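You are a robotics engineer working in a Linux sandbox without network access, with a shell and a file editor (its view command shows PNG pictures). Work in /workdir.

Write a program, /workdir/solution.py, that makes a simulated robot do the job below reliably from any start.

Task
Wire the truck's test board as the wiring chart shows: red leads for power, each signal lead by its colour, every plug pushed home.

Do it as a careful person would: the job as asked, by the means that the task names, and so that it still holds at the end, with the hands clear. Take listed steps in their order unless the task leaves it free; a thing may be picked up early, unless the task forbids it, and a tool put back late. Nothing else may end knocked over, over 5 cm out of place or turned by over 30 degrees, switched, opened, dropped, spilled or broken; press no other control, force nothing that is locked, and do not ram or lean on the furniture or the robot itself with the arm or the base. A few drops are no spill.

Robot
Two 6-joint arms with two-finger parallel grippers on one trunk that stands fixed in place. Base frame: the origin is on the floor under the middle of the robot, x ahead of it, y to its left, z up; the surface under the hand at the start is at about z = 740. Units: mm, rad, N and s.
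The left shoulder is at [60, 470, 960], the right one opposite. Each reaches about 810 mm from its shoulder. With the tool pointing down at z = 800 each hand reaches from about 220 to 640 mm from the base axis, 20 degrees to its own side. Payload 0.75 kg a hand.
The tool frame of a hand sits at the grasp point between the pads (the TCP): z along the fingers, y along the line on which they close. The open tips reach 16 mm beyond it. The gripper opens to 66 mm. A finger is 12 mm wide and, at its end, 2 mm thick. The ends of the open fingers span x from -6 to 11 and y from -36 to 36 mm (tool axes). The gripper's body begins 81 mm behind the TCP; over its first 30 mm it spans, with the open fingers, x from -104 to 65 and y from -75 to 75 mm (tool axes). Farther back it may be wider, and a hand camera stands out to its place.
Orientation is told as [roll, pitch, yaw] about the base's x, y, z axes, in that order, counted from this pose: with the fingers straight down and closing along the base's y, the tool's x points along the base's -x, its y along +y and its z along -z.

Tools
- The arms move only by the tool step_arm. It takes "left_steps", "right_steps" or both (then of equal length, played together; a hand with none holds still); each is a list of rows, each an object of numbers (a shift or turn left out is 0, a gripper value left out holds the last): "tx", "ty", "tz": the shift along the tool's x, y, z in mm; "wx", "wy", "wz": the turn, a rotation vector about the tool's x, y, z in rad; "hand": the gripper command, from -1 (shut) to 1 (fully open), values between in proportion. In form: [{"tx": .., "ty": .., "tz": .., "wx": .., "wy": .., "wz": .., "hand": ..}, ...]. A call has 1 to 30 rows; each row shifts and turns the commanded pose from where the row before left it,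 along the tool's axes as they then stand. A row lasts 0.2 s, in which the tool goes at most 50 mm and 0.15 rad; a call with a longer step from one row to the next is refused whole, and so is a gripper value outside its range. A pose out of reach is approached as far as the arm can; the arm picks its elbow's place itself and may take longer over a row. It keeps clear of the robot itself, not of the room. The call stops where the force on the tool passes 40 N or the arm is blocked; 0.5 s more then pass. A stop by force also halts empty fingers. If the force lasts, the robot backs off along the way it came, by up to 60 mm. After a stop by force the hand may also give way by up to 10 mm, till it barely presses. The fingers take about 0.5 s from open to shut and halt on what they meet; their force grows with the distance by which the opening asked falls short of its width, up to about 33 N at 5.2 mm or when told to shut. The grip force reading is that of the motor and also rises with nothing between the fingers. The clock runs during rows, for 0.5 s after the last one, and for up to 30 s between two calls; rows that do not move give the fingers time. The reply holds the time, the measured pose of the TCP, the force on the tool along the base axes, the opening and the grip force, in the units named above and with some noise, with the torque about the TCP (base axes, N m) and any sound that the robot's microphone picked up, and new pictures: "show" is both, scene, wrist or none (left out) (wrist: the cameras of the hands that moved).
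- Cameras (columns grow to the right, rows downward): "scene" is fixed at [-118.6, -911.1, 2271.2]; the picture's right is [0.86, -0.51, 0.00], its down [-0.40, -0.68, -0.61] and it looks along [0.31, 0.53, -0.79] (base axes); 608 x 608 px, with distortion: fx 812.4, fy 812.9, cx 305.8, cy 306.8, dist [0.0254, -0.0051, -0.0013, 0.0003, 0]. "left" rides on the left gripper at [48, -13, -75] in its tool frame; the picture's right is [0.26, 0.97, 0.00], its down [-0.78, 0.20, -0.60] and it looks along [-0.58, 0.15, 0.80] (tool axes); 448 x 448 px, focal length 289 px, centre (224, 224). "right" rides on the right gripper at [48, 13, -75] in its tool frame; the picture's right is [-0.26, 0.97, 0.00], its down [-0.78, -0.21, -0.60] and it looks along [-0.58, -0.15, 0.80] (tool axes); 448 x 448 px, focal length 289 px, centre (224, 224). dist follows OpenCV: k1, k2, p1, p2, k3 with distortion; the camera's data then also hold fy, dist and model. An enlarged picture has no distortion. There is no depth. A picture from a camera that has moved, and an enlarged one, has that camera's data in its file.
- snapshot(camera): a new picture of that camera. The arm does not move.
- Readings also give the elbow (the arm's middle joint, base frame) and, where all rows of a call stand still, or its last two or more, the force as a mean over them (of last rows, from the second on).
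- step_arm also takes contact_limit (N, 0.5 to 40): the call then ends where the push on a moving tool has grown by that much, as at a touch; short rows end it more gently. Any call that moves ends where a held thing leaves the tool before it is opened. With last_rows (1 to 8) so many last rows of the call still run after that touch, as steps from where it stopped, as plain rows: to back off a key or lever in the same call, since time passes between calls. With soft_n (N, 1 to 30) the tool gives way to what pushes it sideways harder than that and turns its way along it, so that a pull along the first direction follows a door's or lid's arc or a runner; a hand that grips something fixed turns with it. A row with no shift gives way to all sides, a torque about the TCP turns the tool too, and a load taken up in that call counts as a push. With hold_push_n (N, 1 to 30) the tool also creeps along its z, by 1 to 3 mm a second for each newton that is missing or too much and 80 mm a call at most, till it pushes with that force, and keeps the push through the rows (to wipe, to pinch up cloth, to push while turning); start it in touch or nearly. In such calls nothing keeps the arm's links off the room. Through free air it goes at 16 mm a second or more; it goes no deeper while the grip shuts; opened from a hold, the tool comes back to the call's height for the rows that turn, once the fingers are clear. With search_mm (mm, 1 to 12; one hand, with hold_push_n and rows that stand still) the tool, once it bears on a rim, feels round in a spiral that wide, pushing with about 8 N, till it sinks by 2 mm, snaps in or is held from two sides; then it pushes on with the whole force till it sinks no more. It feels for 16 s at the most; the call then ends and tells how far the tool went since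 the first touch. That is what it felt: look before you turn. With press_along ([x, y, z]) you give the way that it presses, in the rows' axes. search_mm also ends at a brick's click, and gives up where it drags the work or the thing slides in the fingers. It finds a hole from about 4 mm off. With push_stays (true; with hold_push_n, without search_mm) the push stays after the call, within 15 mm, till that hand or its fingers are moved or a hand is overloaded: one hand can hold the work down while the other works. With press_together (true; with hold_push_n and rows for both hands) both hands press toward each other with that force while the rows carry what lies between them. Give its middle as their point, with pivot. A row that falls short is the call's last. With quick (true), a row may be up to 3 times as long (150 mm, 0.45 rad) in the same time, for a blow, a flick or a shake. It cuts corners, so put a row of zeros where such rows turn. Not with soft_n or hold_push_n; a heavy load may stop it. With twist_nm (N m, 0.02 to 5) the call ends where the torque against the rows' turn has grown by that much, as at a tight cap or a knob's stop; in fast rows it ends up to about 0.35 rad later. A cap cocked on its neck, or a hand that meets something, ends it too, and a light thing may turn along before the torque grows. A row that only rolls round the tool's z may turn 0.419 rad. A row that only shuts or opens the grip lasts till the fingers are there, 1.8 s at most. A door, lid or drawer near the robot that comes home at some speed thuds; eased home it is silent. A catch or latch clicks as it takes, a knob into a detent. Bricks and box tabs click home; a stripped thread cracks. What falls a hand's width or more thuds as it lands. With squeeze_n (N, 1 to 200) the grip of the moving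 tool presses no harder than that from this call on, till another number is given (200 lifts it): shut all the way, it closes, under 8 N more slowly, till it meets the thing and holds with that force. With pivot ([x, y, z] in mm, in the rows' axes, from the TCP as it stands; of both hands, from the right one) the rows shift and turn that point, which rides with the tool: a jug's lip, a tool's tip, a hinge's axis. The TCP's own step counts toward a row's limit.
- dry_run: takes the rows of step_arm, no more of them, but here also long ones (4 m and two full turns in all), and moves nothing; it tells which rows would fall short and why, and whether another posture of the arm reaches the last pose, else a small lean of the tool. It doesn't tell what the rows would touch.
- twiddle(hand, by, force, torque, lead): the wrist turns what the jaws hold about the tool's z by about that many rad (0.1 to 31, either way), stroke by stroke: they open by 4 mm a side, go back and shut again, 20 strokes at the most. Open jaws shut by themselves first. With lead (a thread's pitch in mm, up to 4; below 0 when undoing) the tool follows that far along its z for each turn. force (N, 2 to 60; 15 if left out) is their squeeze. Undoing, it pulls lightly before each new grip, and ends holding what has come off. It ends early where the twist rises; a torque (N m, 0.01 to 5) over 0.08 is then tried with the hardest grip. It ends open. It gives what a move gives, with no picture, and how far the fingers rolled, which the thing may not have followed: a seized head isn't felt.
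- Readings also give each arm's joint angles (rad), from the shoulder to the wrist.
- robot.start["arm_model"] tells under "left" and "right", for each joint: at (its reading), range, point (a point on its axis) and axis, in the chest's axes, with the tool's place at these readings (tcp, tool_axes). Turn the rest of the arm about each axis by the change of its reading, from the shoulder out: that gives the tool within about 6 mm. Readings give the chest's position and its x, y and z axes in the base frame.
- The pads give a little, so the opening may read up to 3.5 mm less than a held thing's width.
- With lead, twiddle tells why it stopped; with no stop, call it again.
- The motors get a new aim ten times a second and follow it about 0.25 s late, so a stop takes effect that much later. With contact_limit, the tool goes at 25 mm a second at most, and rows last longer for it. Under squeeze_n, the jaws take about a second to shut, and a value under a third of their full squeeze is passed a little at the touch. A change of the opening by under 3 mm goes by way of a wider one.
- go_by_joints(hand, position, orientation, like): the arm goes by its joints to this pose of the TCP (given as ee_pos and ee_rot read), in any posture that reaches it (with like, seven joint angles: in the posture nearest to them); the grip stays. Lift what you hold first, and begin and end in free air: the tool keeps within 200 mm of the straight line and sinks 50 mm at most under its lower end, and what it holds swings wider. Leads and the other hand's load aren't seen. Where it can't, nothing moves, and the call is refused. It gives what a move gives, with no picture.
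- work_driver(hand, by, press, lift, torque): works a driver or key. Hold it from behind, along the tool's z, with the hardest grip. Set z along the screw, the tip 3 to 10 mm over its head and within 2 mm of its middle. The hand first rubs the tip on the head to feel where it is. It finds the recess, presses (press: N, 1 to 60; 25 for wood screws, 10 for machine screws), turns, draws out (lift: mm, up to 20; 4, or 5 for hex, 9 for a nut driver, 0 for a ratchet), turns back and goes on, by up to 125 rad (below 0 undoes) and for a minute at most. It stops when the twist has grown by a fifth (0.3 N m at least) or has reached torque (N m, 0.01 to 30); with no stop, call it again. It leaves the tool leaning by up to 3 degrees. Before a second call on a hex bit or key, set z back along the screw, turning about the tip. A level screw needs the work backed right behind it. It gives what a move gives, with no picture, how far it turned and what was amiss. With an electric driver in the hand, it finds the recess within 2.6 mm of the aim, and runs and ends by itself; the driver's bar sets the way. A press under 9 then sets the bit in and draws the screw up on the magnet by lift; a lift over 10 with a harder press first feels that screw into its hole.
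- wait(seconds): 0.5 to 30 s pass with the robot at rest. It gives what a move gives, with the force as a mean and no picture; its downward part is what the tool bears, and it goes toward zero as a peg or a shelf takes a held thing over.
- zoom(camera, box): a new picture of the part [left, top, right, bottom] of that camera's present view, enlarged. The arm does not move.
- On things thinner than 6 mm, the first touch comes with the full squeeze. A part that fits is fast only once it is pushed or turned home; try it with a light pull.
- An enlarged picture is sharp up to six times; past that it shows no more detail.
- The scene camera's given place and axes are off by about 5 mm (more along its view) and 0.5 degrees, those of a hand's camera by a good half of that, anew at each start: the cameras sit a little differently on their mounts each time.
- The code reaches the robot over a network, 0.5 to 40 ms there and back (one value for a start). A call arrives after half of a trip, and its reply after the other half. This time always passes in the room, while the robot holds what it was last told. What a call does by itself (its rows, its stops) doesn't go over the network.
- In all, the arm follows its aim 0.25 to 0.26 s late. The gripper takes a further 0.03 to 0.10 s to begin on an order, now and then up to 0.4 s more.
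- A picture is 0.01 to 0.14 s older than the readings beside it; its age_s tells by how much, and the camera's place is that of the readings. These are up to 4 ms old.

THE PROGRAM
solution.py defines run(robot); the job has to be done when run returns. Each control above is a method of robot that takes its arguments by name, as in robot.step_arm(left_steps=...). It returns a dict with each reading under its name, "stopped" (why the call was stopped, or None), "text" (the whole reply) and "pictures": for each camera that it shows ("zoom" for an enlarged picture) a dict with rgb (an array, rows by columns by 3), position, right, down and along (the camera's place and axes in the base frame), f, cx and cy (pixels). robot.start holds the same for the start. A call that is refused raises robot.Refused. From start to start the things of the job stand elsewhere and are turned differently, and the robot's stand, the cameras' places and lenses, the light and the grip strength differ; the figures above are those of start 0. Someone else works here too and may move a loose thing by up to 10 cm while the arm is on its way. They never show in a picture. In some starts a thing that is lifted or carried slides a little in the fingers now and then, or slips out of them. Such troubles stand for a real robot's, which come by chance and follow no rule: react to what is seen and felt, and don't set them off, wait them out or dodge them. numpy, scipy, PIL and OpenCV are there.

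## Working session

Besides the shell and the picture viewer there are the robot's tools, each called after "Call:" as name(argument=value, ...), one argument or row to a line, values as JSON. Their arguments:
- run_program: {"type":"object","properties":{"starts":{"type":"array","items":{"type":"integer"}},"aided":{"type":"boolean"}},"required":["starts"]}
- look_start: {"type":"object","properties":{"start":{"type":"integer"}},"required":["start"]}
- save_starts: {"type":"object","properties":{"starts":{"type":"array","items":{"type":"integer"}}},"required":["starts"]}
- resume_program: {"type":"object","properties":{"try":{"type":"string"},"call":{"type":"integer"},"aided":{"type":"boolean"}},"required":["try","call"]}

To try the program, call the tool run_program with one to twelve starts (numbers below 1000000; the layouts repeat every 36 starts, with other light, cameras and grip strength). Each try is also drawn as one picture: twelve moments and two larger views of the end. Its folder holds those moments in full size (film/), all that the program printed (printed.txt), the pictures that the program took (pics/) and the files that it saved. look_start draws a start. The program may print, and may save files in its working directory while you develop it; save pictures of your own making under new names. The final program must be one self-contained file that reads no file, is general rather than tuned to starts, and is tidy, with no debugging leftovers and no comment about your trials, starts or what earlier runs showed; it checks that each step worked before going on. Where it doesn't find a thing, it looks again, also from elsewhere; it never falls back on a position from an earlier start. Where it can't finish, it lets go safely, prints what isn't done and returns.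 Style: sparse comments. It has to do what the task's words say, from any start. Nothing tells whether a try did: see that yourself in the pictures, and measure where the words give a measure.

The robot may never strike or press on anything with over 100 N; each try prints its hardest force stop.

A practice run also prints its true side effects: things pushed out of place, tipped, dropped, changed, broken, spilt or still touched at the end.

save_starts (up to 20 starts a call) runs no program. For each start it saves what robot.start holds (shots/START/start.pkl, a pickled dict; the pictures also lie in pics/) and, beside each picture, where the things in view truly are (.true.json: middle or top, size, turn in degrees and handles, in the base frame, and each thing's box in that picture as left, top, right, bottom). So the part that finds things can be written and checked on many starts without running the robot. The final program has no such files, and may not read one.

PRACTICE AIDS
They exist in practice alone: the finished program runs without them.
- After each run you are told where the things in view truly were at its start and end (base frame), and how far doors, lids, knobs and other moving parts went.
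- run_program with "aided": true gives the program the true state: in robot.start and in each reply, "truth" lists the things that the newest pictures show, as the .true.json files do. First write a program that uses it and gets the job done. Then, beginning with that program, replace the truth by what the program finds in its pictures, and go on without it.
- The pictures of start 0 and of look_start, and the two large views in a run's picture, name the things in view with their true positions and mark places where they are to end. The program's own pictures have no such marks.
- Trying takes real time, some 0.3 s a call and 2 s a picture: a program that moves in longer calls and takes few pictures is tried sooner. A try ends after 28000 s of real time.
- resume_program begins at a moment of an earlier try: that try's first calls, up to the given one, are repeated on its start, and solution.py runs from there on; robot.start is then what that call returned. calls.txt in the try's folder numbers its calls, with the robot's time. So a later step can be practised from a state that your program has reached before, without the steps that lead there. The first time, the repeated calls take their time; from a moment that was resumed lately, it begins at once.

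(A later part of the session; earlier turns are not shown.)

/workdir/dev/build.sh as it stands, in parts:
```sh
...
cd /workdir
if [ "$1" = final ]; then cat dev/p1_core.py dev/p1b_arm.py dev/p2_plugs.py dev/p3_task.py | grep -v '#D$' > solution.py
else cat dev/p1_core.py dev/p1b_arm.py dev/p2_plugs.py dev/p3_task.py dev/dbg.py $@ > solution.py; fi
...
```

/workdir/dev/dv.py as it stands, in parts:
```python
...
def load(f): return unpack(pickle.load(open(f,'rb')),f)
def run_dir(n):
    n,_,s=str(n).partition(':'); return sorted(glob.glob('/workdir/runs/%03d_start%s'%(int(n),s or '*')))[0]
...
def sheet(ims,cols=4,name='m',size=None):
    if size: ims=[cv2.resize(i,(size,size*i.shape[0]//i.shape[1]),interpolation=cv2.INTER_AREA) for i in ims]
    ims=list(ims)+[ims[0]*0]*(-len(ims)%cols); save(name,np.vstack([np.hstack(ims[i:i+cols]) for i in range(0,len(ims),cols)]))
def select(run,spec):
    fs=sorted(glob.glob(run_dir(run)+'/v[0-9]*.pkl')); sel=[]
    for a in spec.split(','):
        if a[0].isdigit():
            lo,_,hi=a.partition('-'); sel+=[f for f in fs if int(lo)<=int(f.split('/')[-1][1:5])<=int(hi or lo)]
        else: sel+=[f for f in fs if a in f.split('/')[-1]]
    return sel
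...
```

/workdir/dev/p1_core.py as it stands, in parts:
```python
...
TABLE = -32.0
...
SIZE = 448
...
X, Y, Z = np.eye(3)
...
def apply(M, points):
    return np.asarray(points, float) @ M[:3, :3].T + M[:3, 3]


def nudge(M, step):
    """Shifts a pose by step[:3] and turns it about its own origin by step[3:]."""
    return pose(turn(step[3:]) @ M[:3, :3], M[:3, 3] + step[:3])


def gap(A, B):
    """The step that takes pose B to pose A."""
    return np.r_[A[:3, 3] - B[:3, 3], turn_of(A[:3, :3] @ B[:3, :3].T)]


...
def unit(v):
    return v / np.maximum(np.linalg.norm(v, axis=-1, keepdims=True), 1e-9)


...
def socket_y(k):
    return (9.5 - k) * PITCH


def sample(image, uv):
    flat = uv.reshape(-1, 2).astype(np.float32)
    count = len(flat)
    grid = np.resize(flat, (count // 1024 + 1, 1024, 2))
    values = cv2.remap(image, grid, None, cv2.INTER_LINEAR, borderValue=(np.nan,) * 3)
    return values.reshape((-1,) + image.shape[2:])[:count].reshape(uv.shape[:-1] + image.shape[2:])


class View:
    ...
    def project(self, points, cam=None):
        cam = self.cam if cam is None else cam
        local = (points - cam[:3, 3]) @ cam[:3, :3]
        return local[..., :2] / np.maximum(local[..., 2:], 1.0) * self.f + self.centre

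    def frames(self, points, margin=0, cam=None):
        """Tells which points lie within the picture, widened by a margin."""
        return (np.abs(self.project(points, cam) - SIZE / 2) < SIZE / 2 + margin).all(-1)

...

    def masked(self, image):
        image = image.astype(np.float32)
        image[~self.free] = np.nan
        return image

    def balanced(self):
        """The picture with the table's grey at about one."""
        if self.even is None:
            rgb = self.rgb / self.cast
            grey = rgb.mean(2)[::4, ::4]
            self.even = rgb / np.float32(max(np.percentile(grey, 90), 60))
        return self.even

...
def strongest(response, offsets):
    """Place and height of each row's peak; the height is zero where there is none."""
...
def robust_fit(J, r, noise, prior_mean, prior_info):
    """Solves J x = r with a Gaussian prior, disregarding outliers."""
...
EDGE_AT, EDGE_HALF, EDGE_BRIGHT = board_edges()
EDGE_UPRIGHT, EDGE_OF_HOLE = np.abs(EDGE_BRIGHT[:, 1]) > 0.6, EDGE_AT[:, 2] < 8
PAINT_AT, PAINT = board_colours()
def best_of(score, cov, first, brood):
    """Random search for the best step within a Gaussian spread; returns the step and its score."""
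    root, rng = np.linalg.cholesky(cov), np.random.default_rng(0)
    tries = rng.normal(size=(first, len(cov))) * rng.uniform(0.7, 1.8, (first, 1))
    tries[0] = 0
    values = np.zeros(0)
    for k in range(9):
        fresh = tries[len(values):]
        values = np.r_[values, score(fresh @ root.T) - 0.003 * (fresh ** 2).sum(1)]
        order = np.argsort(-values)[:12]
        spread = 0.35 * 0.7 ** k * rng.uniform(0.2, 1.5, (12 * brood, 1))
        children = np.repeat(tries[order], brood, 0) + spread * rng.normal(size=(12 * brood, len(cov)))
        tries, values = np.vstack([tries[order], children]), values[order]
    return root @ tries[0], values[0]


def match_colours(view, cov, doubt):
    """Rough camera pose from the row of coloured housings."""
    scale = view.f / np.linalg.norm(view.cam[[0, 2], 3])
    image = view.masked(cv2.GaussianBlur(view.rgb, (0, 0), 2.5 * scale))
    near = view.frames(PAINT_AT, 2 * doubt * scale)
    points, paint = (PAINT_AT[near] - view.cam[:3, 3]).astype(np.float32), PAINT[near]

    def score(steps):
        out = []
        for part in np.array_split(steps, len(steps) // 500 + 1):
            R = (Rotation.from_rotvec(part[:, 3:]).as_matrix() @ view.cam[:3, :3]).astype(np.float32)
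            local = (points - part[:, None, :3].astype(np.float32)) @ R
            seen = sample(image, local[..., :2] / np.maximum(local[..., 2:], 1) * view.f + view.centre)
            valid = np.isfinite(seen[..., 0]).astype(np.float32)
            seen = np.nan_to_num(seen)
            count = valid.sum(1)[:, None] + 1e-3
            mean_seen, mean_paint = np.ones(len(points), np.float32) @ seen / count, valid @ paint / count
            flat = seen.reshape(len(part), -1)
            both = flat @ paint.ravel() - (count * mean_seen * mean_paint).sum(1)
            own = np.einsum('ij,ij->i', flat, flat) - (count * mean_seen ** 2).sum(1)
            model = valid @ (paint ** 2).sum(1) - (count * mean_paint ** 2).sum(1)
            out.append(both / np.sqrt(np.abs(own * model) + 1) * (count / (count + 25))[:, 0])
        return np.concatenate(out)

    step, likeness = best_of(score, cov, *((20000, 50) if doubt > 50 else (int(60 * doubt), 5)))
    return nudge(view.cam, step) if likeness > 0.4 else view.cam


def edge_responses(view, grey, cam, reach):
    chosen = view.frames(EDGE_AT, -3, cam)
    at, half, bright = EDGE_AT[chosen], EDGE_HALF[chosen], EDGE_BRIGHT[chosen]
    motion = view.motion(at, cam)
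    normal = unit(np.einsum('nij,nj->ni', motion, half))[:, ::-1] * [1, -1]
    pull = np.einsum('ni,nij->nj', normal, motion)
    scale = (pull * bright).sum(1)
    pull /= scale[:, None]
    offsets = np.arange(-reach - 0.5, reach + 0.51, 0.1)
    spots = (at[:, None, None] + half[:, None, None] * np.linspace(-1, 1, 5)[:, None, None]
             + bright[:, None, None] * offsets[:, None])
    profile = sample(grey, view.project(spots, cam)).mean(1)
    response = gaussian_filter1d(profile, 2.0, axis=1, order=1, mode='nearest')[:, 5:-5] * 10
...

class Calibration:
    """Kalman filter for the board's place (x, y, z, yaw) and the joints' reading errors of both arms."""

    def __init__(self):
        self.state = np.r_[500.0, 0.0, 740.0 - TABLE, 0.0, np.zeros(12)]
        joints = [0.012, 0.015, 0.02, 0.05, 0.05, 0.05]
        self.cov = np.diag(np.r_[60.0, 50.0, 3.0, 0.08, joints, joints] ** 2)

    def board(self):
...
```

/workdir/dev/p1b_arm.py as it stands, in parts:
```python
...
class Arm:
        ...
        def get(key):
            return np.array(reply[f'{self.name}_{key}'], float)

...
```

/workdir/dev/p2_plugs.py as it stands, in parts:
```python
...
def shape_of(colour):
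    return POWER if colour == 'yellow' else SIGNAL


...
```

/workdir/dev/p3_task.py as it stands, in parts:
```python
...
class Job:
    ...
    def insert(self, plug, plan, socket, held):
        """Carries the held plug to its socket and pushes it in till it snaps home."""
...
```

View /workdir/out/m.png

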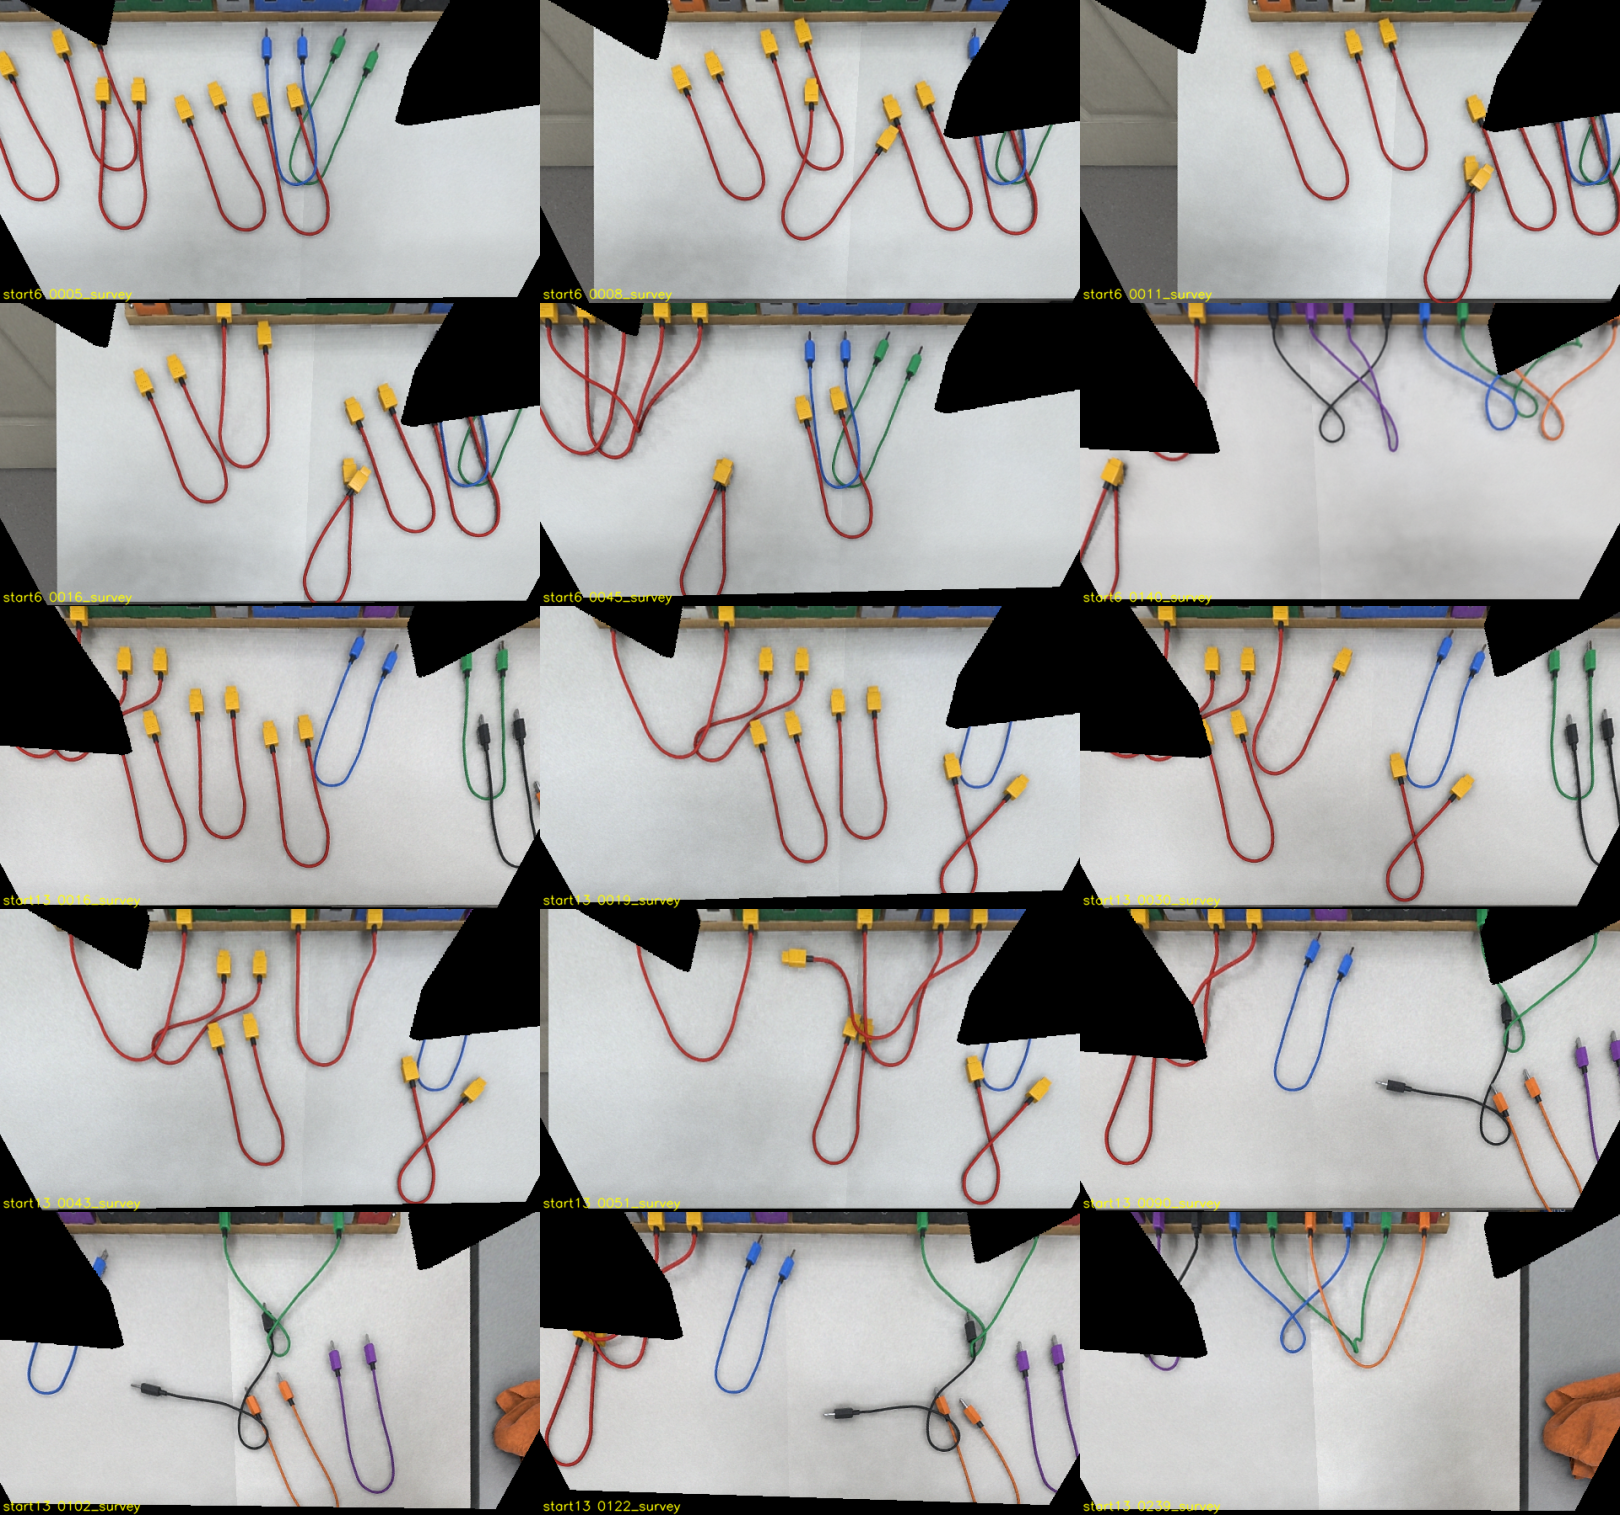

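```bash
cd /workdir; cat > dev/q5.py <<'E'
import json,numpy as np
def leads(s):
    th=json.load(open('/workdir/shots/%d/pics/000_scene.true.json'%s))['things']; out=[]
    for i,t in enumerate(th):
        if t['name'].endswith('lead'):
            P=[th[i+1],th[i+2]]
            if not all('plug' in p['name'] for p in P): continue
            a,b=[np.array(p['centre'][:2]) for p in P]; h=np.radians(P[0]['yaw']+90); d=np.array([np.cos(h),np.sin(h)])
            C=np.array(t['corners'])[:,:2]; m=(a+b)/2; far=C[np.argsort(np.linalg.norm(C-m,axis=1))[2:]].mean(0); d=(m-far)/np.linalg.norm(m-far)
            n=np.array([-d[1],d[0]])*np.sign(np.array([-d[1],d[0]])@(a-b)); c=far+d*21
            path=[a+(c+n*21-a)*u for u in np.linspace(0,1,14)]+[c+21*(n*np.cos(u)-d*np.sin(u)) for u in np.linspace(0,np.pi,8)[1:-1]]+[b+(c-n*21-b)*u for u in np.linspace(1,0,14)]
            out.append((t['name'].split()[0],np.array(path),t['top_z'],[p['centre'][2] for p in P]))
    return out
def cross(A,B):
    a,b,c,d=A[:-1,None],A[1:,None],B[None,:-1],B[None,1:]; f=lambda u,v:u[...,0]*v[...,1]-u[...,1]*v[...,0]
    return np.argwhere((f(b-a,c-a)*f(b-a,d-a)<0)&(f(d-c,a-c)*f(d-c,b-c)<0))
if __name__=='__main__':
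  for s in range(36):
    L=leads(s); o=[]
    for i in range(len(L)):
        for j in range(i):
            x=cross(L[i][1],L[j][1])
            if len(x):
                e=np.minimum(x,32-x).min(0); f,r=(i,j) if e[0]<e[1] else (j,i)
                o.append('%s%d/%s%d:%d(%d,%d)%+d%s'%(L[f][0][:3],f,L[r][0][:3],r,len(x),min(e),max(e),L[f][2]-L[r][2],'' if L[f][2]>L[r][2] else '!!'))
    print(s,len(L),' '.join(o))
E
python3 dev/q5.py
```

```text
Traceback (most recent call last):
  File "/workdir/dev/q5.py", line 19, in <module>
    L=leads(s); o=[]
  File "/workdir/dev/q5.py", line 6, in leads
    P=[th[i+1],th[i+2]]
       ~~^^^^^
IndexError: list index out of range
```

```bash
cd /workdir; sed -i 's/P=\[th\[i+1\],th\[i+2\]\]/P=th[i+1:i+3]/; s/if not all(/if len(P)<2 or not all(/' dev/q5.py; python3 dev/q5.py
```

```text
0 5 red2/red1:3(4,11)-8!!
1 5 red2/red3:1(4,15)+2
2 5 red2/red3:2(11,11)+1 red3/red4:1(2,15)+2
3 5 
4 5 
5 5 red2/red1:1(7,15)-2!!
6 4 red1/red0:1(7,14)+2
7 5 red2/red3:1(4,14)-3!!
8 4 
9 5 
10 5 red2/red1:2(4,12)-2!! red2/red3:2(4,13)+2
11 5 red0/red1:1(1,16)+2
12 5 
13 5 
14 5 red0/red1:1(2,13)-5!! red3/red4:1(7,13)+2
15 4 red1/red0:1(4,16)+2
16 5 
17 5 red1/red2:1(2,11)+2
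18 4 
19 5 
20 5 red1/red2:1(5,12)-2!!
21 4 
22 4 
23 5 
24 5 red1/red2:2(2,11)+2
25 5 
26 5 
27 5 red2/red3:3(2,11)-9!!
28 5 red2/red0:1(6,15)+2
29 5 red1/red0:2(7,9)+2
30 5 
31 5 red3/red4:1(3,15)-4!!
32 5 
33 5 red1/red0:2(10,12)+3 red2/red1:1(7,14)-3!!
34 5 
35 5 
```

```bash
cd /workdir; cat > dev/q6.py <<'E'
import sys; sys.path.insert(0,'/workdir/dev')
from dv import *
ims=[]
for s,x,y in [(1,-200,228),(1,-200,190),(2,-270,170),(2,-170,130),(5,-185,210),(5,-150,235),(6,-175,262),(6,-150,225),(7,-215,155),(7,-250,90),(10,-165,265),(10,-160,215)]:
    best=None
    for f in select('18:%d'%s,'survey')[:4]:
        for w in load(f).all:
            g=np.stack(np.meshgrid(np.arange(x+35,x-35,-.2),np.arange(y+35,y-35,-.2),[TABLE+4],indexing='ij'),-1)[:,:,0]
            e=sample(w.masked(w.balanced()*260),w.project(g)); d=abs(y-w.cam[1,3])+1000*np.isnan(e).mean()
            if best is None or d<best[0]: best=d,e
    ims.append(np.clip(np.nan_to_num(best[1]),0,255).astype(np.uint8))
sheet(ims,4)
E
python3 dev/q6.py
```

```text
(no output)
```

View /workdir/out/m.png

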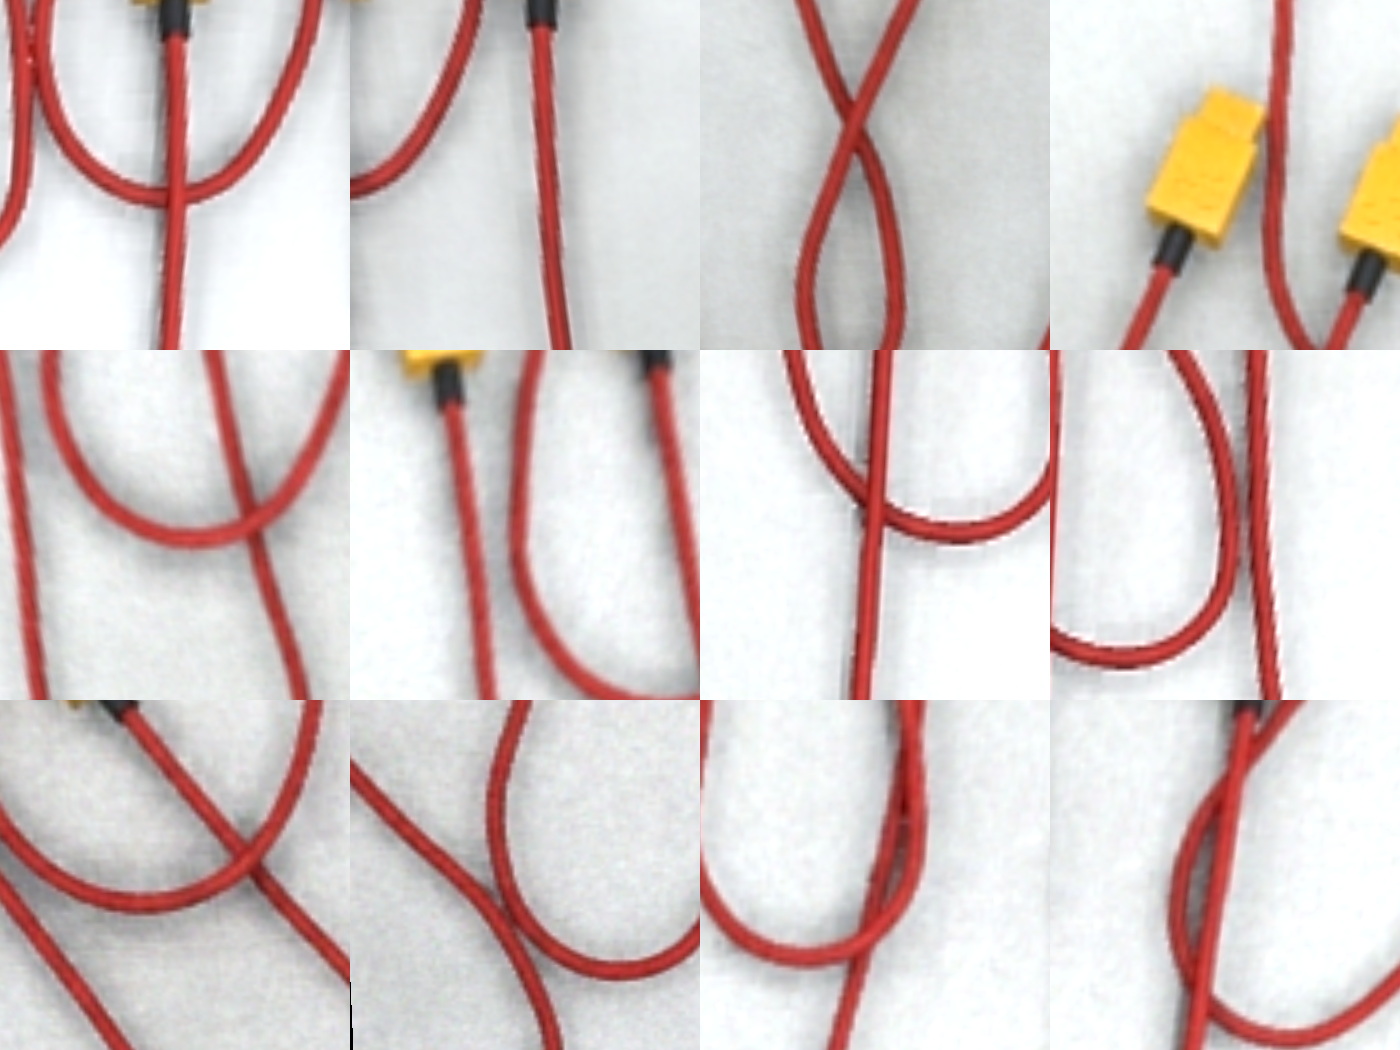

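```bash
cd /workdir; cat > dev/q7.py <<'E'
import sys,glob,re,collections,numpy as np
np.set_printoptions(precision=1,suppress=True,linewidth=200)
A=[]
vec=lambda l:np.array(re.search(r'\[([^\]]*)\]',l)[1].split(),float)
for d in sorted(glob.glob('/workdir/runs/%03d_start*'%int(sys.argv[1]))):
    for l in open(d+'/notes.txt'):
        if ' PLAN ' in l: m=re.search(r'PLAN (\w+) (\w+).*(left|right) lean (\d+)',l)
        if ' front ' in l: a=dict(s=d.split('start')[-1],pw=m[1]=='yellow',col=m[1],arm=m[3],lean=int(m[4]),seen='True)' in l,push=[],ok=False)
        if ' pre ' in l: a['pre']=vec(l)
        if ' try ' in l: a['try']=vec(l); A.append(a)
        if ' push ' in l: a['push'].append(vec(l)); a['ok']|='snap' in l
for pw in (True,False):
    B=[a for a in A if a['pw']==pw and a['seen'] and a['push']]; ok=[a for a in B if a['ok']]
    print('power' if pw else 'signal',len(ok),len(B),'try mean/sd',np.mean([a['try'] for a in B],0),np.std([a['try'] for a in B],0))
    for k in range(6):
        x=[a['push'][k][0] for a in ok if len(a['push'])>k+1]; y=[a['push'][k][0] for a in B if not a['ok'] and len(a['push'])>k]
        print('  push',3*k+3,'ok x',np.percentile(x,[0,5,50,95]) if x else '',len(x),' miss x',np.percentile(y,[5,50,95]) if y else '')
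    g=collections.defaultdict(list)
    for a in ok:
        p=[p for p in a['push'] if p[0]>2.5]; g[a['s'],a['arm'][0]].append(p[0][1:])
    print('  entry',' '.join('%s%s:%s±%s'%(*k,np.median(v,0),np.std(v,0)) for k,v in g.items() if len(v)>3))
    e=np.array([a['try'][1:]-np.median(g.get((a['s'],a['arm'][0]),[[0,0]]),0) for a in B]); o=np.array([a['ok'] for a in B])
    for ax in (0,1): print('  P(ok|err %s)'%'yz'[ax],[(b,'%d/%d'%(o[m].sum(),m.sum())) for b in np.arange(-3,3,.5).tolist() for m in [(e[:,ax]>=b)&(e[:,ax]<b+.5)&(abs(e[:,1-ax])<1)] if m.any()])
E
python3 dev/q7.py 18; grep -n -B3 -A12 search_mm dev/e4.py | head -50
```

```text
power 117 254 try mean/sd [-0.1 -0.7 -0. ] [1.  1.3 1.3]
  push 3 ok x [-1.2 -0.   1.4  2.7] 117  miss x [-1.7 -0.4  0.6]
  push 6 ok x [-0.5  0.7  2.7  4.6] 117  miss x [-1.5 -0.2  0.9]
  push 9 ok x [2.1 2.4 4.3 6.7] 94  miss x [-1.3  0.2  1.6]
  push 12 ok x [2.9 3.  5.8 6.9] 7  miss x [5.2 5.2 5.2]
  push 15 ok x  0  miss x [5.5 5.5 5.5]
  push 18 ok x  0  miss x [10.6 10.6 10.6]
  entry 1l:[-0.8  0.4]±[0.4 0.4] 1r:[0.6 0.3]±[0.1 1. ] 10l:[-0.3 -0.1]±[0.3 0.4] 11l:[-0.7  0.3]±[0.2 0.2] 13l:[-0.6  0.7]±[0.2 0.5] 18l:[ 0.8 -0.1]±[0.3 0.5] 2l:[-1.6  0.3]±[0.3 0.4] 3l:[0.  0.2]±[0.3 0.4] 4l:[-1.1  0.2]±[0.3 0.3] 5l:[-0.3  0.2]±[0.2 0.4] 6l:[-0.9  0.5]±[0.2 0.2] 7l:[0.2 0.1]±[0.2 0.3] 9l:[0.9 0.3]±[0.2 0.4]
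  P(ok|err y) [(-3.0, '0/5'), (-2.5, '0/12'), (-2.0, '10/24'), (-1.5, '16/35'), (-1.0, '29/33'), (-0.5, '23/24'), (0.0, '14/15'), (0.5, '12/15'), (1.0, '3/5'), (1.5, '2/3'), (2.0, '0/1'), (2.5, '1/1')]
  P(ok|err z) [(-3.0, '0/1'), (-2.5, '0/4'), (-2.0, '0/2'), (-1.5, '3/4'), (-1.0, '10/12'), (-0.5, '33/36'), (0.0, '32/34'), (0.5, '4/6'), (1.0, '0/1')]
signal 112 117 try mean/sd [ 1.8  0.1 -0.2] [0.5 0.5 0.6]
  push 3 ok x [2.1 2.7 4.2 5.6] 112  miss x [ 3.1  8.4 14.4]
  push 6 ok x [2.5 5.5 8.3 9.7] 112  miss x [ 3.5 21.9 29.2]
  push 9 ok x [ 2.9  9.8 11.4 13.6] 86  miss x [ 4.  22.3 28.6]
  push 12 ok x [ 8.6  9.2 13.1 13.8] 6  miss x [ 4.9 22.2 28.2]
  push 15 ok x [11.5 11.5 11.5 11.5] 1  miss x [ 6.9 22.3 28.2]
  push 18 ok x  0  miss x [14.3 22.2 28.3]
  entry 1r:[-0.2 -0.5]±[0.2 0.6] 10r:[-0.4 -0.6]±[0.3 0.5] 11r:[-0.6 -0.3]±[0.3 0.5] 13r:[-0.3 -0.9]±[0.3 0.5] 18r:[ 0.2 -0.7]±[0.2 0.4] 2r:[-0.6 -0.6]±[0.4 0.6] 3r:[ 0.4 -0.5]±[0.3 0.4] 4r:[-0.4 -0.9]±[0.2 0.4] 6r:[-0.6 -0.8]±[0.4 0.6] 7r:[ 0.3 -0.5]±[0.3 0.4] 9r:[-0.3 -0.8]±[0.3 0.4]
  P(ok|err y) [(-1.5, '2/2'), (-1.0, '6/6'), (-0.5, '18/18'), (0.0, '25/26'), (0.5, '29/30'), (1.0, '10/10'), (1.5, '5/5')]
  P(ok|err z) [(-1.5, '1/1'), (-1.0, '4/4'), (-0.5, '15/15'), (0.0, '29/29'), (0.5, '30/32'), (1.0, '11/12'), (1.5, '3/4')]
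3-    c, arms = restore(robot)
4-    for h, col, k in (('left', 'yellow', 6),):
5-        a = arms[h]; G = a.G; sh = shape_of(col)
6:        r = a.send([{'tx': 0.0}] * 5, hold_push_n=15, search_mm=6, press_along=(a.tool()[:3, :3].T @ X).tolist()); print(r.get('heard'))
7-        tip = lambda: apply(a.tool() @ G, [sh.tip, 0, 0]) - [0, socket_y(k), 0]
8-        a.cmd = a.reading; q0 = a.q.copy(); D = []
9-        T0 = a.reading
10-        def qat(d): return a.solve(shifted(T0, d), q0)
11-        for d in [(3,0,0),(6,0,0),(9,0,0),(4,5,0),(4,10,0),(4,0,0),(4,-6,0),(4,-12,0),(4,0,0),(4,0,5),(4,0,10),(4,0,0),(4,0,-5),(4,0,-10),(4,0,0),(7,7,7),(11,14,14),(2,0,0)]:
12-            qc = qat(np.array(d, float)); r = play(a, [qc], rest=4)
13-            J = a.forward(a.q)[1]; tau = -(J[:3].T @ r[h + '_mean force'] / 1000 + J[3:].T @ r[h + '_wrist_torque'])
14-            D.append((qc - a.q, tau)); print(d, tip(), r[h + '_mean force'], r[h + '_wrist_torque'], np.round((qc - a.q) * 1000), tau)
15-        lag, tau = map(np.array, zip(*D))
16-        for j in range(6):
17-            A = np.c_[tau[:, j], np.ones(len(lag))]; x = np.linalg.lstsq(A, lag[:, j], rcond=None)[0]; print(j, x * 1000, (A @ x - lag[:, j]).std() * 1000)
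```

```bash
cd /workdir; cp -r dev dev_bak_018; ls runs/018_start2/pics | wc -l; ls runs/018_start2/pics | sed -n 20,32p; cat runs/018_start2/pics/$(ls runs/018_start2/pics | grep json | sed -n 12p); echo; sed -n 1,12p runs/018_start2/calls.txt | cut -c1-120; cat dev/o13.py | head -30; nproc
```

```text
432
013_zoom.png
014_zoom.json
014_zoom.png
016_zoom.json
016_zoom.png
017_zoom.json
017_zoom.png
021_zoom.json
021_zoom.png
022_zoom.json
022_zoom.png
025_zoom.json
025_zoom.png
{"position": [208.9, -164.2, 1202.6], "right": [0.0324, 0.9994, 0.0125], "down": [0.7269, -0.0322, 0.686], "along": [0.686, -0.0131, -0.7276], "f": 529.9, "cx": 36.7, "cy": 411.3, "age_s": 0.016}
1 0.0 s zoom
2 0.1 s zoom
3 2.4 s step_arm
4 2.4 s snapshot
5 4.4 s zoom
6 6.8 s step_arm
7 6.9 s snapshot
8 7.2 s zoom
9 9.4 s step_arm
10 11.9 s step_arm
11 12.0 s zoom
12 12.0 s zoom
import sys,time; sys.path.insert(0,'/workdir/dev')
from dv import *
rng=np.random.default_rng(1); res=collections.Counter(); T=[]
k=float(sys.argv[1]); tag=sys.argv[2]
for run in sys.argv[3:]:
  for f in select(run,tag)[::2]:
    v=load(f)
    for w in v.all:
        if w.frames(EDGE_AT).sum()<20: continue
        tight=np.diag(np.r_[[.3]*3,[.001]*3]**2); m=match_edges(w,w.cam,tight)
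        if not m: res['noref']+=1; print(f[-16:],'noref',getattr(w,'share','')); continue
        true=m[0]; P=np.median(EDGE_AT[w.frames(EDGE_AT)],axis=0)[None]
        sd=np.r_[[1.5]*3,[.008]*3]*(1 if tag=='survey' else .7); cov=np.diag(sd**2)
        for _ in range(2):
            w.cam=nudge(true,k*sd*rng.normal(size=6)); t=time.time()
            for g in (1,3,7):
                m=match_board(w,cov*g*g)
                if m: break
            T.append(time.time()-t)
            if not m: res['fail']+=1; print(f[-16:],'fail',w.share); continue
            e=np.linalg.norm(w.project(P,m[0])-w.project(P,true))/w.f*np.linalg.norm(P-true[:3,3])
            res['ok%d'%g if e<1 else 'WRONG']+=1
            if e>=1: print(f[-16:],'err %.1f'%e,w.share,g)
print(res,np.mean(T))
2
```

```bash
cd /workdir; python3 - <<'E'
import re
s=open('dev/p1_core.py').read()
a=s.index('def match_colours'); b=s.index('class Calibration')
new='''def match_colours(view, cov, doubt):
    """Rough camera pose from the row of coloured housings."""
    scale = view.f / np.linalg.norm(view.cam[[0, 2], 3])
    image = view.masked(cv2.GaussianBlur(view.rgb, (0, 0), 2.5 * scale))
    near = view.frames(PAINT_AT, 2 * doubt * scale)
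    points, paint = PAINT_AT[near], PAINT[near]

    def score(steps):
        seen = view.glimpse(image, points, steps, view.cam)
        valid = np.isfinite(seen[..., 0]).astype(np.float32)
        seen = np.nan_to_num(seen)
        count = valid.sum(1)[:, None] + 1e-3
        mean_seen, mean_paint = np.ones(len(points), np.float32) @ seen / count, valid @ paint / count
        flat = seen.reshape(len(steps), -1)
        both = flat @ paint.ravel() - (count * mean_seen * mean_paint).sum(1)
        own = np.einsum('ij,ij->i', flat, flat) - (count * mean_seen ** 2).sum(1)
        model = valid @ (paint ** 2).sum(1) - (count * mean_paint ** 2).sum(1)
        return both / np.sqrt(np.abs(own * model) + 1) * (count / (count + 25))[:, 0]

    step, likeness = best_of(score, cov, *((20000, 50) if doubt > 50 else (int(60 * doubt), 5)))
    return nudge(view.cam, step) if likeness > 0.4 else view.cam


def edges_in(view, cam, margin):
    """The pieces of edge that can be made out, a step of 1 mm across each as seen, and its length in pixels."""
    rays = EDGE_AT - cam[:3, 3]
    across = unit(np.cross(rays, EDGE_HALF))
    slant = (across * EDGE_BRIGHT).sum(1)
    scale = view.f / np.maximum(rays @ cam[:3, 2], 1.0)
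    chosen = view.frames(EDGE_AT, margin, cam) & (np.abs(slant) * scale > np.where(EDGE_OF_HOLE, 1.5, 0.5))
    return np.flatnonzero(chosen), (across * np.sign(slant)[:, None])[chosen], scale[chosen]


def search_edges(view, start, cov, doubt):
    """Rough camera pose from the edges: those found count for a pose, those in sight but missing against it."""
    pieces, across, scale = edges_in(view, start, min(doubt * view.f / start[2, 3], 150))
    if len(pieces) < 6:
        return start, 0.0
    grey = view.masked(cv2.GaussianBlur(view.rgb.mean(2), (0, 0), max(0.2 * np.median(scale), 0.5)))
    step = across * np.maximum(0.45, 0.9 / scale)[:, None]
    points = np.vstack([EDGE_AT[pieces] + step, EDGE_AT[pieces] - step])
    weight = (1 + EDGE_UPRIGHT[pieces] + 0.5 * EDGE_OF_HOLE[pieces]).astype(np.float32)
    weight /= 10 + np.sum(weight * np.isfinite(sample(grey, view.project(EDGE_AT[pieces], start))))

    def score(steps):
        bright, dark = np.split(view.glimpse(grey, points, steps, start), 2, axis=1)
        return np.nan_to_num(np.clip(5 * (bright - dark) / (bright + 20), 0, 1) - 0.3) @ weight

    step, value = best_of(score, cov, int(np.clip(150 * doubt ** 2, 1500, 30000)), 30)
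    return nudge(start, step), value


def edge_misses(view, cam, reach):
    """For the pieces in sight: how far off each is found (NaN if it is not), and how that changes with the camera."""
    pieces, across, scale = edges_in(view, cam, -3)
    at, offsets = EDGE_AT[pieces], np.arange(-reach - 0.5, reach + 0.51, 0.1)
    spots = (at[:, None, None] + EDGE_HALF[pieces, None, None] * np.linspace(-1, 1, 5)[:, None, None]
             + across[:, None, None] * offsets[:, None])
    profile = sample(view.masked(view.rgb.mean(2)), view.project(spots, cam)).mean(1)
    response = gaussian_filter1d(profile, 2.0, axis=1, order=1, mode='nearest')[:, 5:-5] * 10
    place, height = strongest(response, offsets[5:-5])
    J, clear = -np.hstack([across, np.cross(at - cam[:3, 3], across)]), np.isfinite(response).all(1)
    return pieces[clear], np.where(height > 15, place, np.nan)[clear], J[clear], scale[clear]


def fit_edges(view, cam, cov):
    """Camera pose and its information matrix from the board's edges, or None if too few of them fit."""
    for reach in (1.2, 0.8, 0.6, 0.6):
        pieces, place, J, scale = edge_misses(view, cam, reach)
        good = np.isfinite(place)
        noise = np.hypot(0.1, 0.25 / scale[good]) * reach / 0.6
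        step, info, misfit = robust_fit(J[good], place[good], noise, gap(view.cam, cam), np.linalg.inv(cov))
        cam = nudge(cam, step)
    good[good] = misfit < 1.5
    judged = good | ~EDGE_OF_HOLE[pieces] | (len(pieces) < 20)
    upright = judged & EDGE_UPRIGHT[pieces]
    view.share = '%d/%d,%d/%d' % (good.sum(), judged.sum(), good[upright].sum(), upright.sum())  #D
    if good.sum() < 0.55 * judged.sum() + 3 or good[upright].sum() < 0.6 * upright.sum() - 1:
        return None
    return cam, info


def match_board(view, cov):
    middle = np.median(EDGE_AT[view.frames(EDGE_AT)], axis=0) - view.cam[:3, 3]
    across = np.cross(np.eye(3), unit(middle))
    moves = np.hstack([across, np.cross(middle, across)])
    doubt = np.sqrt(np.trace(moves @ cov @ moves.T))
    view.doubt = doubt  #D
    if doubt < 4.5 or np.linalg.norm(middle) < 200:
        return fit_edges(view, search_edges(view, view.cam, cov, doubt)[0], cov)
    narrowed = np.linalg.inv(np.linalg.inv(cov) + moves.T @ moves / 2.5 ** 2)
    return fit_edges(view, search_edges(view, match_colours(view, cov, doubt), narrowed, 4.0)[0], cov)


def shows_hole(view, socket):
    pieces, place, _, _ = edge_misses(view, view.cam, 0.6)
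    own = EDGE_OF_HOLE[pieces] & (np.abs(EDGE_AT[pieces, 1] - socket_y(socket)) < 10)
    found = own & (np.abs(place) < 0.35)
    return found.sum() >= max(0.65 * own.sum(), 4) and (found & EDGE_UPRIGHT[pieces]).any()


'''
s=s[:a]+new+s[b:]
s=s.replace('''        values = np.r_[values, score(fresh @ root.T) - 0.003 * (fresh ** 2).sum(1)]
''','''        scores = np.concatenate([score(part @ root.T) for part in np.array_split(fresh, len(fresh) // 500 + 1)])
        values = np.r_[values, scores - 0.003 * (fresh ** 2).sum(1)]
''')
s=s.replace('''    def frames(self,''','''    def glimpse(self, image, points, steps, cam):
        """The image's values at the points, for each of several steps of the camera."""
        R = (Rotation.from_rotvec(steps[:, 3:]).as_matrix() @ cam[:3, :3]).astype(np.float32)
        local = (np.float32(points - cam[:3, 3]) - np.float32(steps[:, None, :3])) @ R
        return sample(image, local[..., :2] / np.maximum(local[..., 2:], 1) * self.f + self.centre)

    def frames(self,''')
s=s.replace('''    def masked(self, image):''','''    def cover(self, points):
        """Leaves out of account what the hull of these points hides."""
        mask = np.zeros((SIZE, SIZE), np.uint8)
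        cv2.fillConvexPoly(mask, cv2.convexHull(self.project(points).astype(np.int32)), 1)
        self.free = self.free & (mask == 0)

    def masked(self, image):''')
s=s.replace('''    flat = uv.reshape(-1, 2).astype(np.float32)
    count = len(flat)
    grid = np.resize(flat, (count // 1024 + 1, 1024, 2))
''','''    count = uv.size // 2
    grid = np.zeros((count // 1024 + 1, 1024, 2), np.float32)
    grid.reshape(-1, 2)[:count] = uv.reshape(-1, 2)
''')
open('dev/p1_core.py','w').write(s)
E
cat > dev/q8.py <<'E'
"""matcher test: q8.py k tag step runs..."""
import sys,time; sys.path.insert(0,'/workdir/dev')
from dv import *
rng=np.random.default_rng(1); res=collections.Counter(); T=[]
k=float(sys.argv[1]); tag=sys.argv[2]; bad=[]
for run in sys.argv[4:]:
  notes=open(run_dir(run)+'/notes.txt').read()
  for f in select(run,tag)[::int(sys.argv[3])]:
    v=load(f); n=int(f.split('/')[-1][1:5])
    if tag=='held':
        if not re.search(r'v%d  push.*snap'%n,notes) if (re:=__import__('re')) else 0: continue
        col,M=v.plugs[0]; v.cover(apply(M,np.vstack(shape_of(col).solids))); sock=round(9.5-M[1,3]/42)
    for w in v.all:
        if w.frames(EDGE_AT).sum()<20: continue
        m=fit_edges(w,w.cam,np.diag(np.r_[[.3]*3,[.001]*3]**2))
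        if not m: res['noref']+=1; bad.append('%s:%d noref %s'%(run,n,w.share)); continue
        true=w.cam=m[0]; P=np.median(EDGE_AT[w.frames(EDGE_AT)],axis=0)[None] if tag!='held' else socket_y(sock)*Y[None]
        if tag=='held': res['hole %s'%shows_hole(w,sock)]+=1
        sd=np.r_[[1.5]*3,[.008]*3]*(1 if tag=='survey' else 1.2); cov=np.diag(sd**2)
        for _ in range(2):
            w.cam=nudge(true,k*sd*rng.normal(size=6)); t=time.time()
            for g in (1,3,7):
                m=match_board(w,cov*g*g)
                if m: break
            T.append(time.time()-t)
            if not m: res['fail']+=1; bad.append('%s:%d fail %s'%(run,n,w.share)); continue
            e=np.linalg.norm(w.project(P,m[0])-w.project(P,true))/w.f*np.linalg.norm(P-true[:3,3]); w.cam=m[0]
            h='' if tag!='held' else ' hole' if shows_hole(w,sock) else ' nohole'
            res[('ok%d'%g if e<1 else 'WRONG')+h]+=1
            if e>=1: bad.append('%s:%d err %.1f %s %d%s'%(run,n,e,w.share,g,h))
print(sorted(res.items()),'%.2f s'%np.mean(T)); print('; '.join(bad[:14]))
E
R="18:1 18:2 18:3 18:4 18:5 18:6 18:7 18:9 18:10 18:11 18:13 18:18"; (python3 dev/q8.py 1.5 held 2 $R > /tmp/a &  python3 dev/q8.py 1.5 survey 12 $R > /tmp/b; wait); cat /tmp/a /tmp/b
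```

```text
[('WRONG nohole', 1), ('hole False', 9), ('hole True', 89), ('noref', 21), ('ok1 hole', 167), ('ok1 nohole', 14), ('ok3 hole', 13), ('ok7 hole', 1)] 0.09 s
18:1:57 noref 6/6,2/2; 18:1:67 noref 6/6,2/2; 18:1:125 noref 4/4,2/2; 18:1:135 noref 7/8,2/3; 18:1:231 noref 6/6,2/2; 18:2:30 noref 6/6,2/2; 18:2:117 noref 6/6,2/2; 18:4:39 err 3.2 17/20,3/6 1 nohole; 18:4:72 noref 6/6,2/2; 18:5:100 noref 0/0,0/0; 18:5:123 noref 0/1,0/0; 18:5:133 noref 0/0,0/0; 18:5:143 noref 0/0,0/0; 18:5:153 noref 1/1,1/1
[('noref', 1), ('ok1', 254), ('ok3', 4)] 0.21 s
18:5:73 noref 119/167,19/36
```

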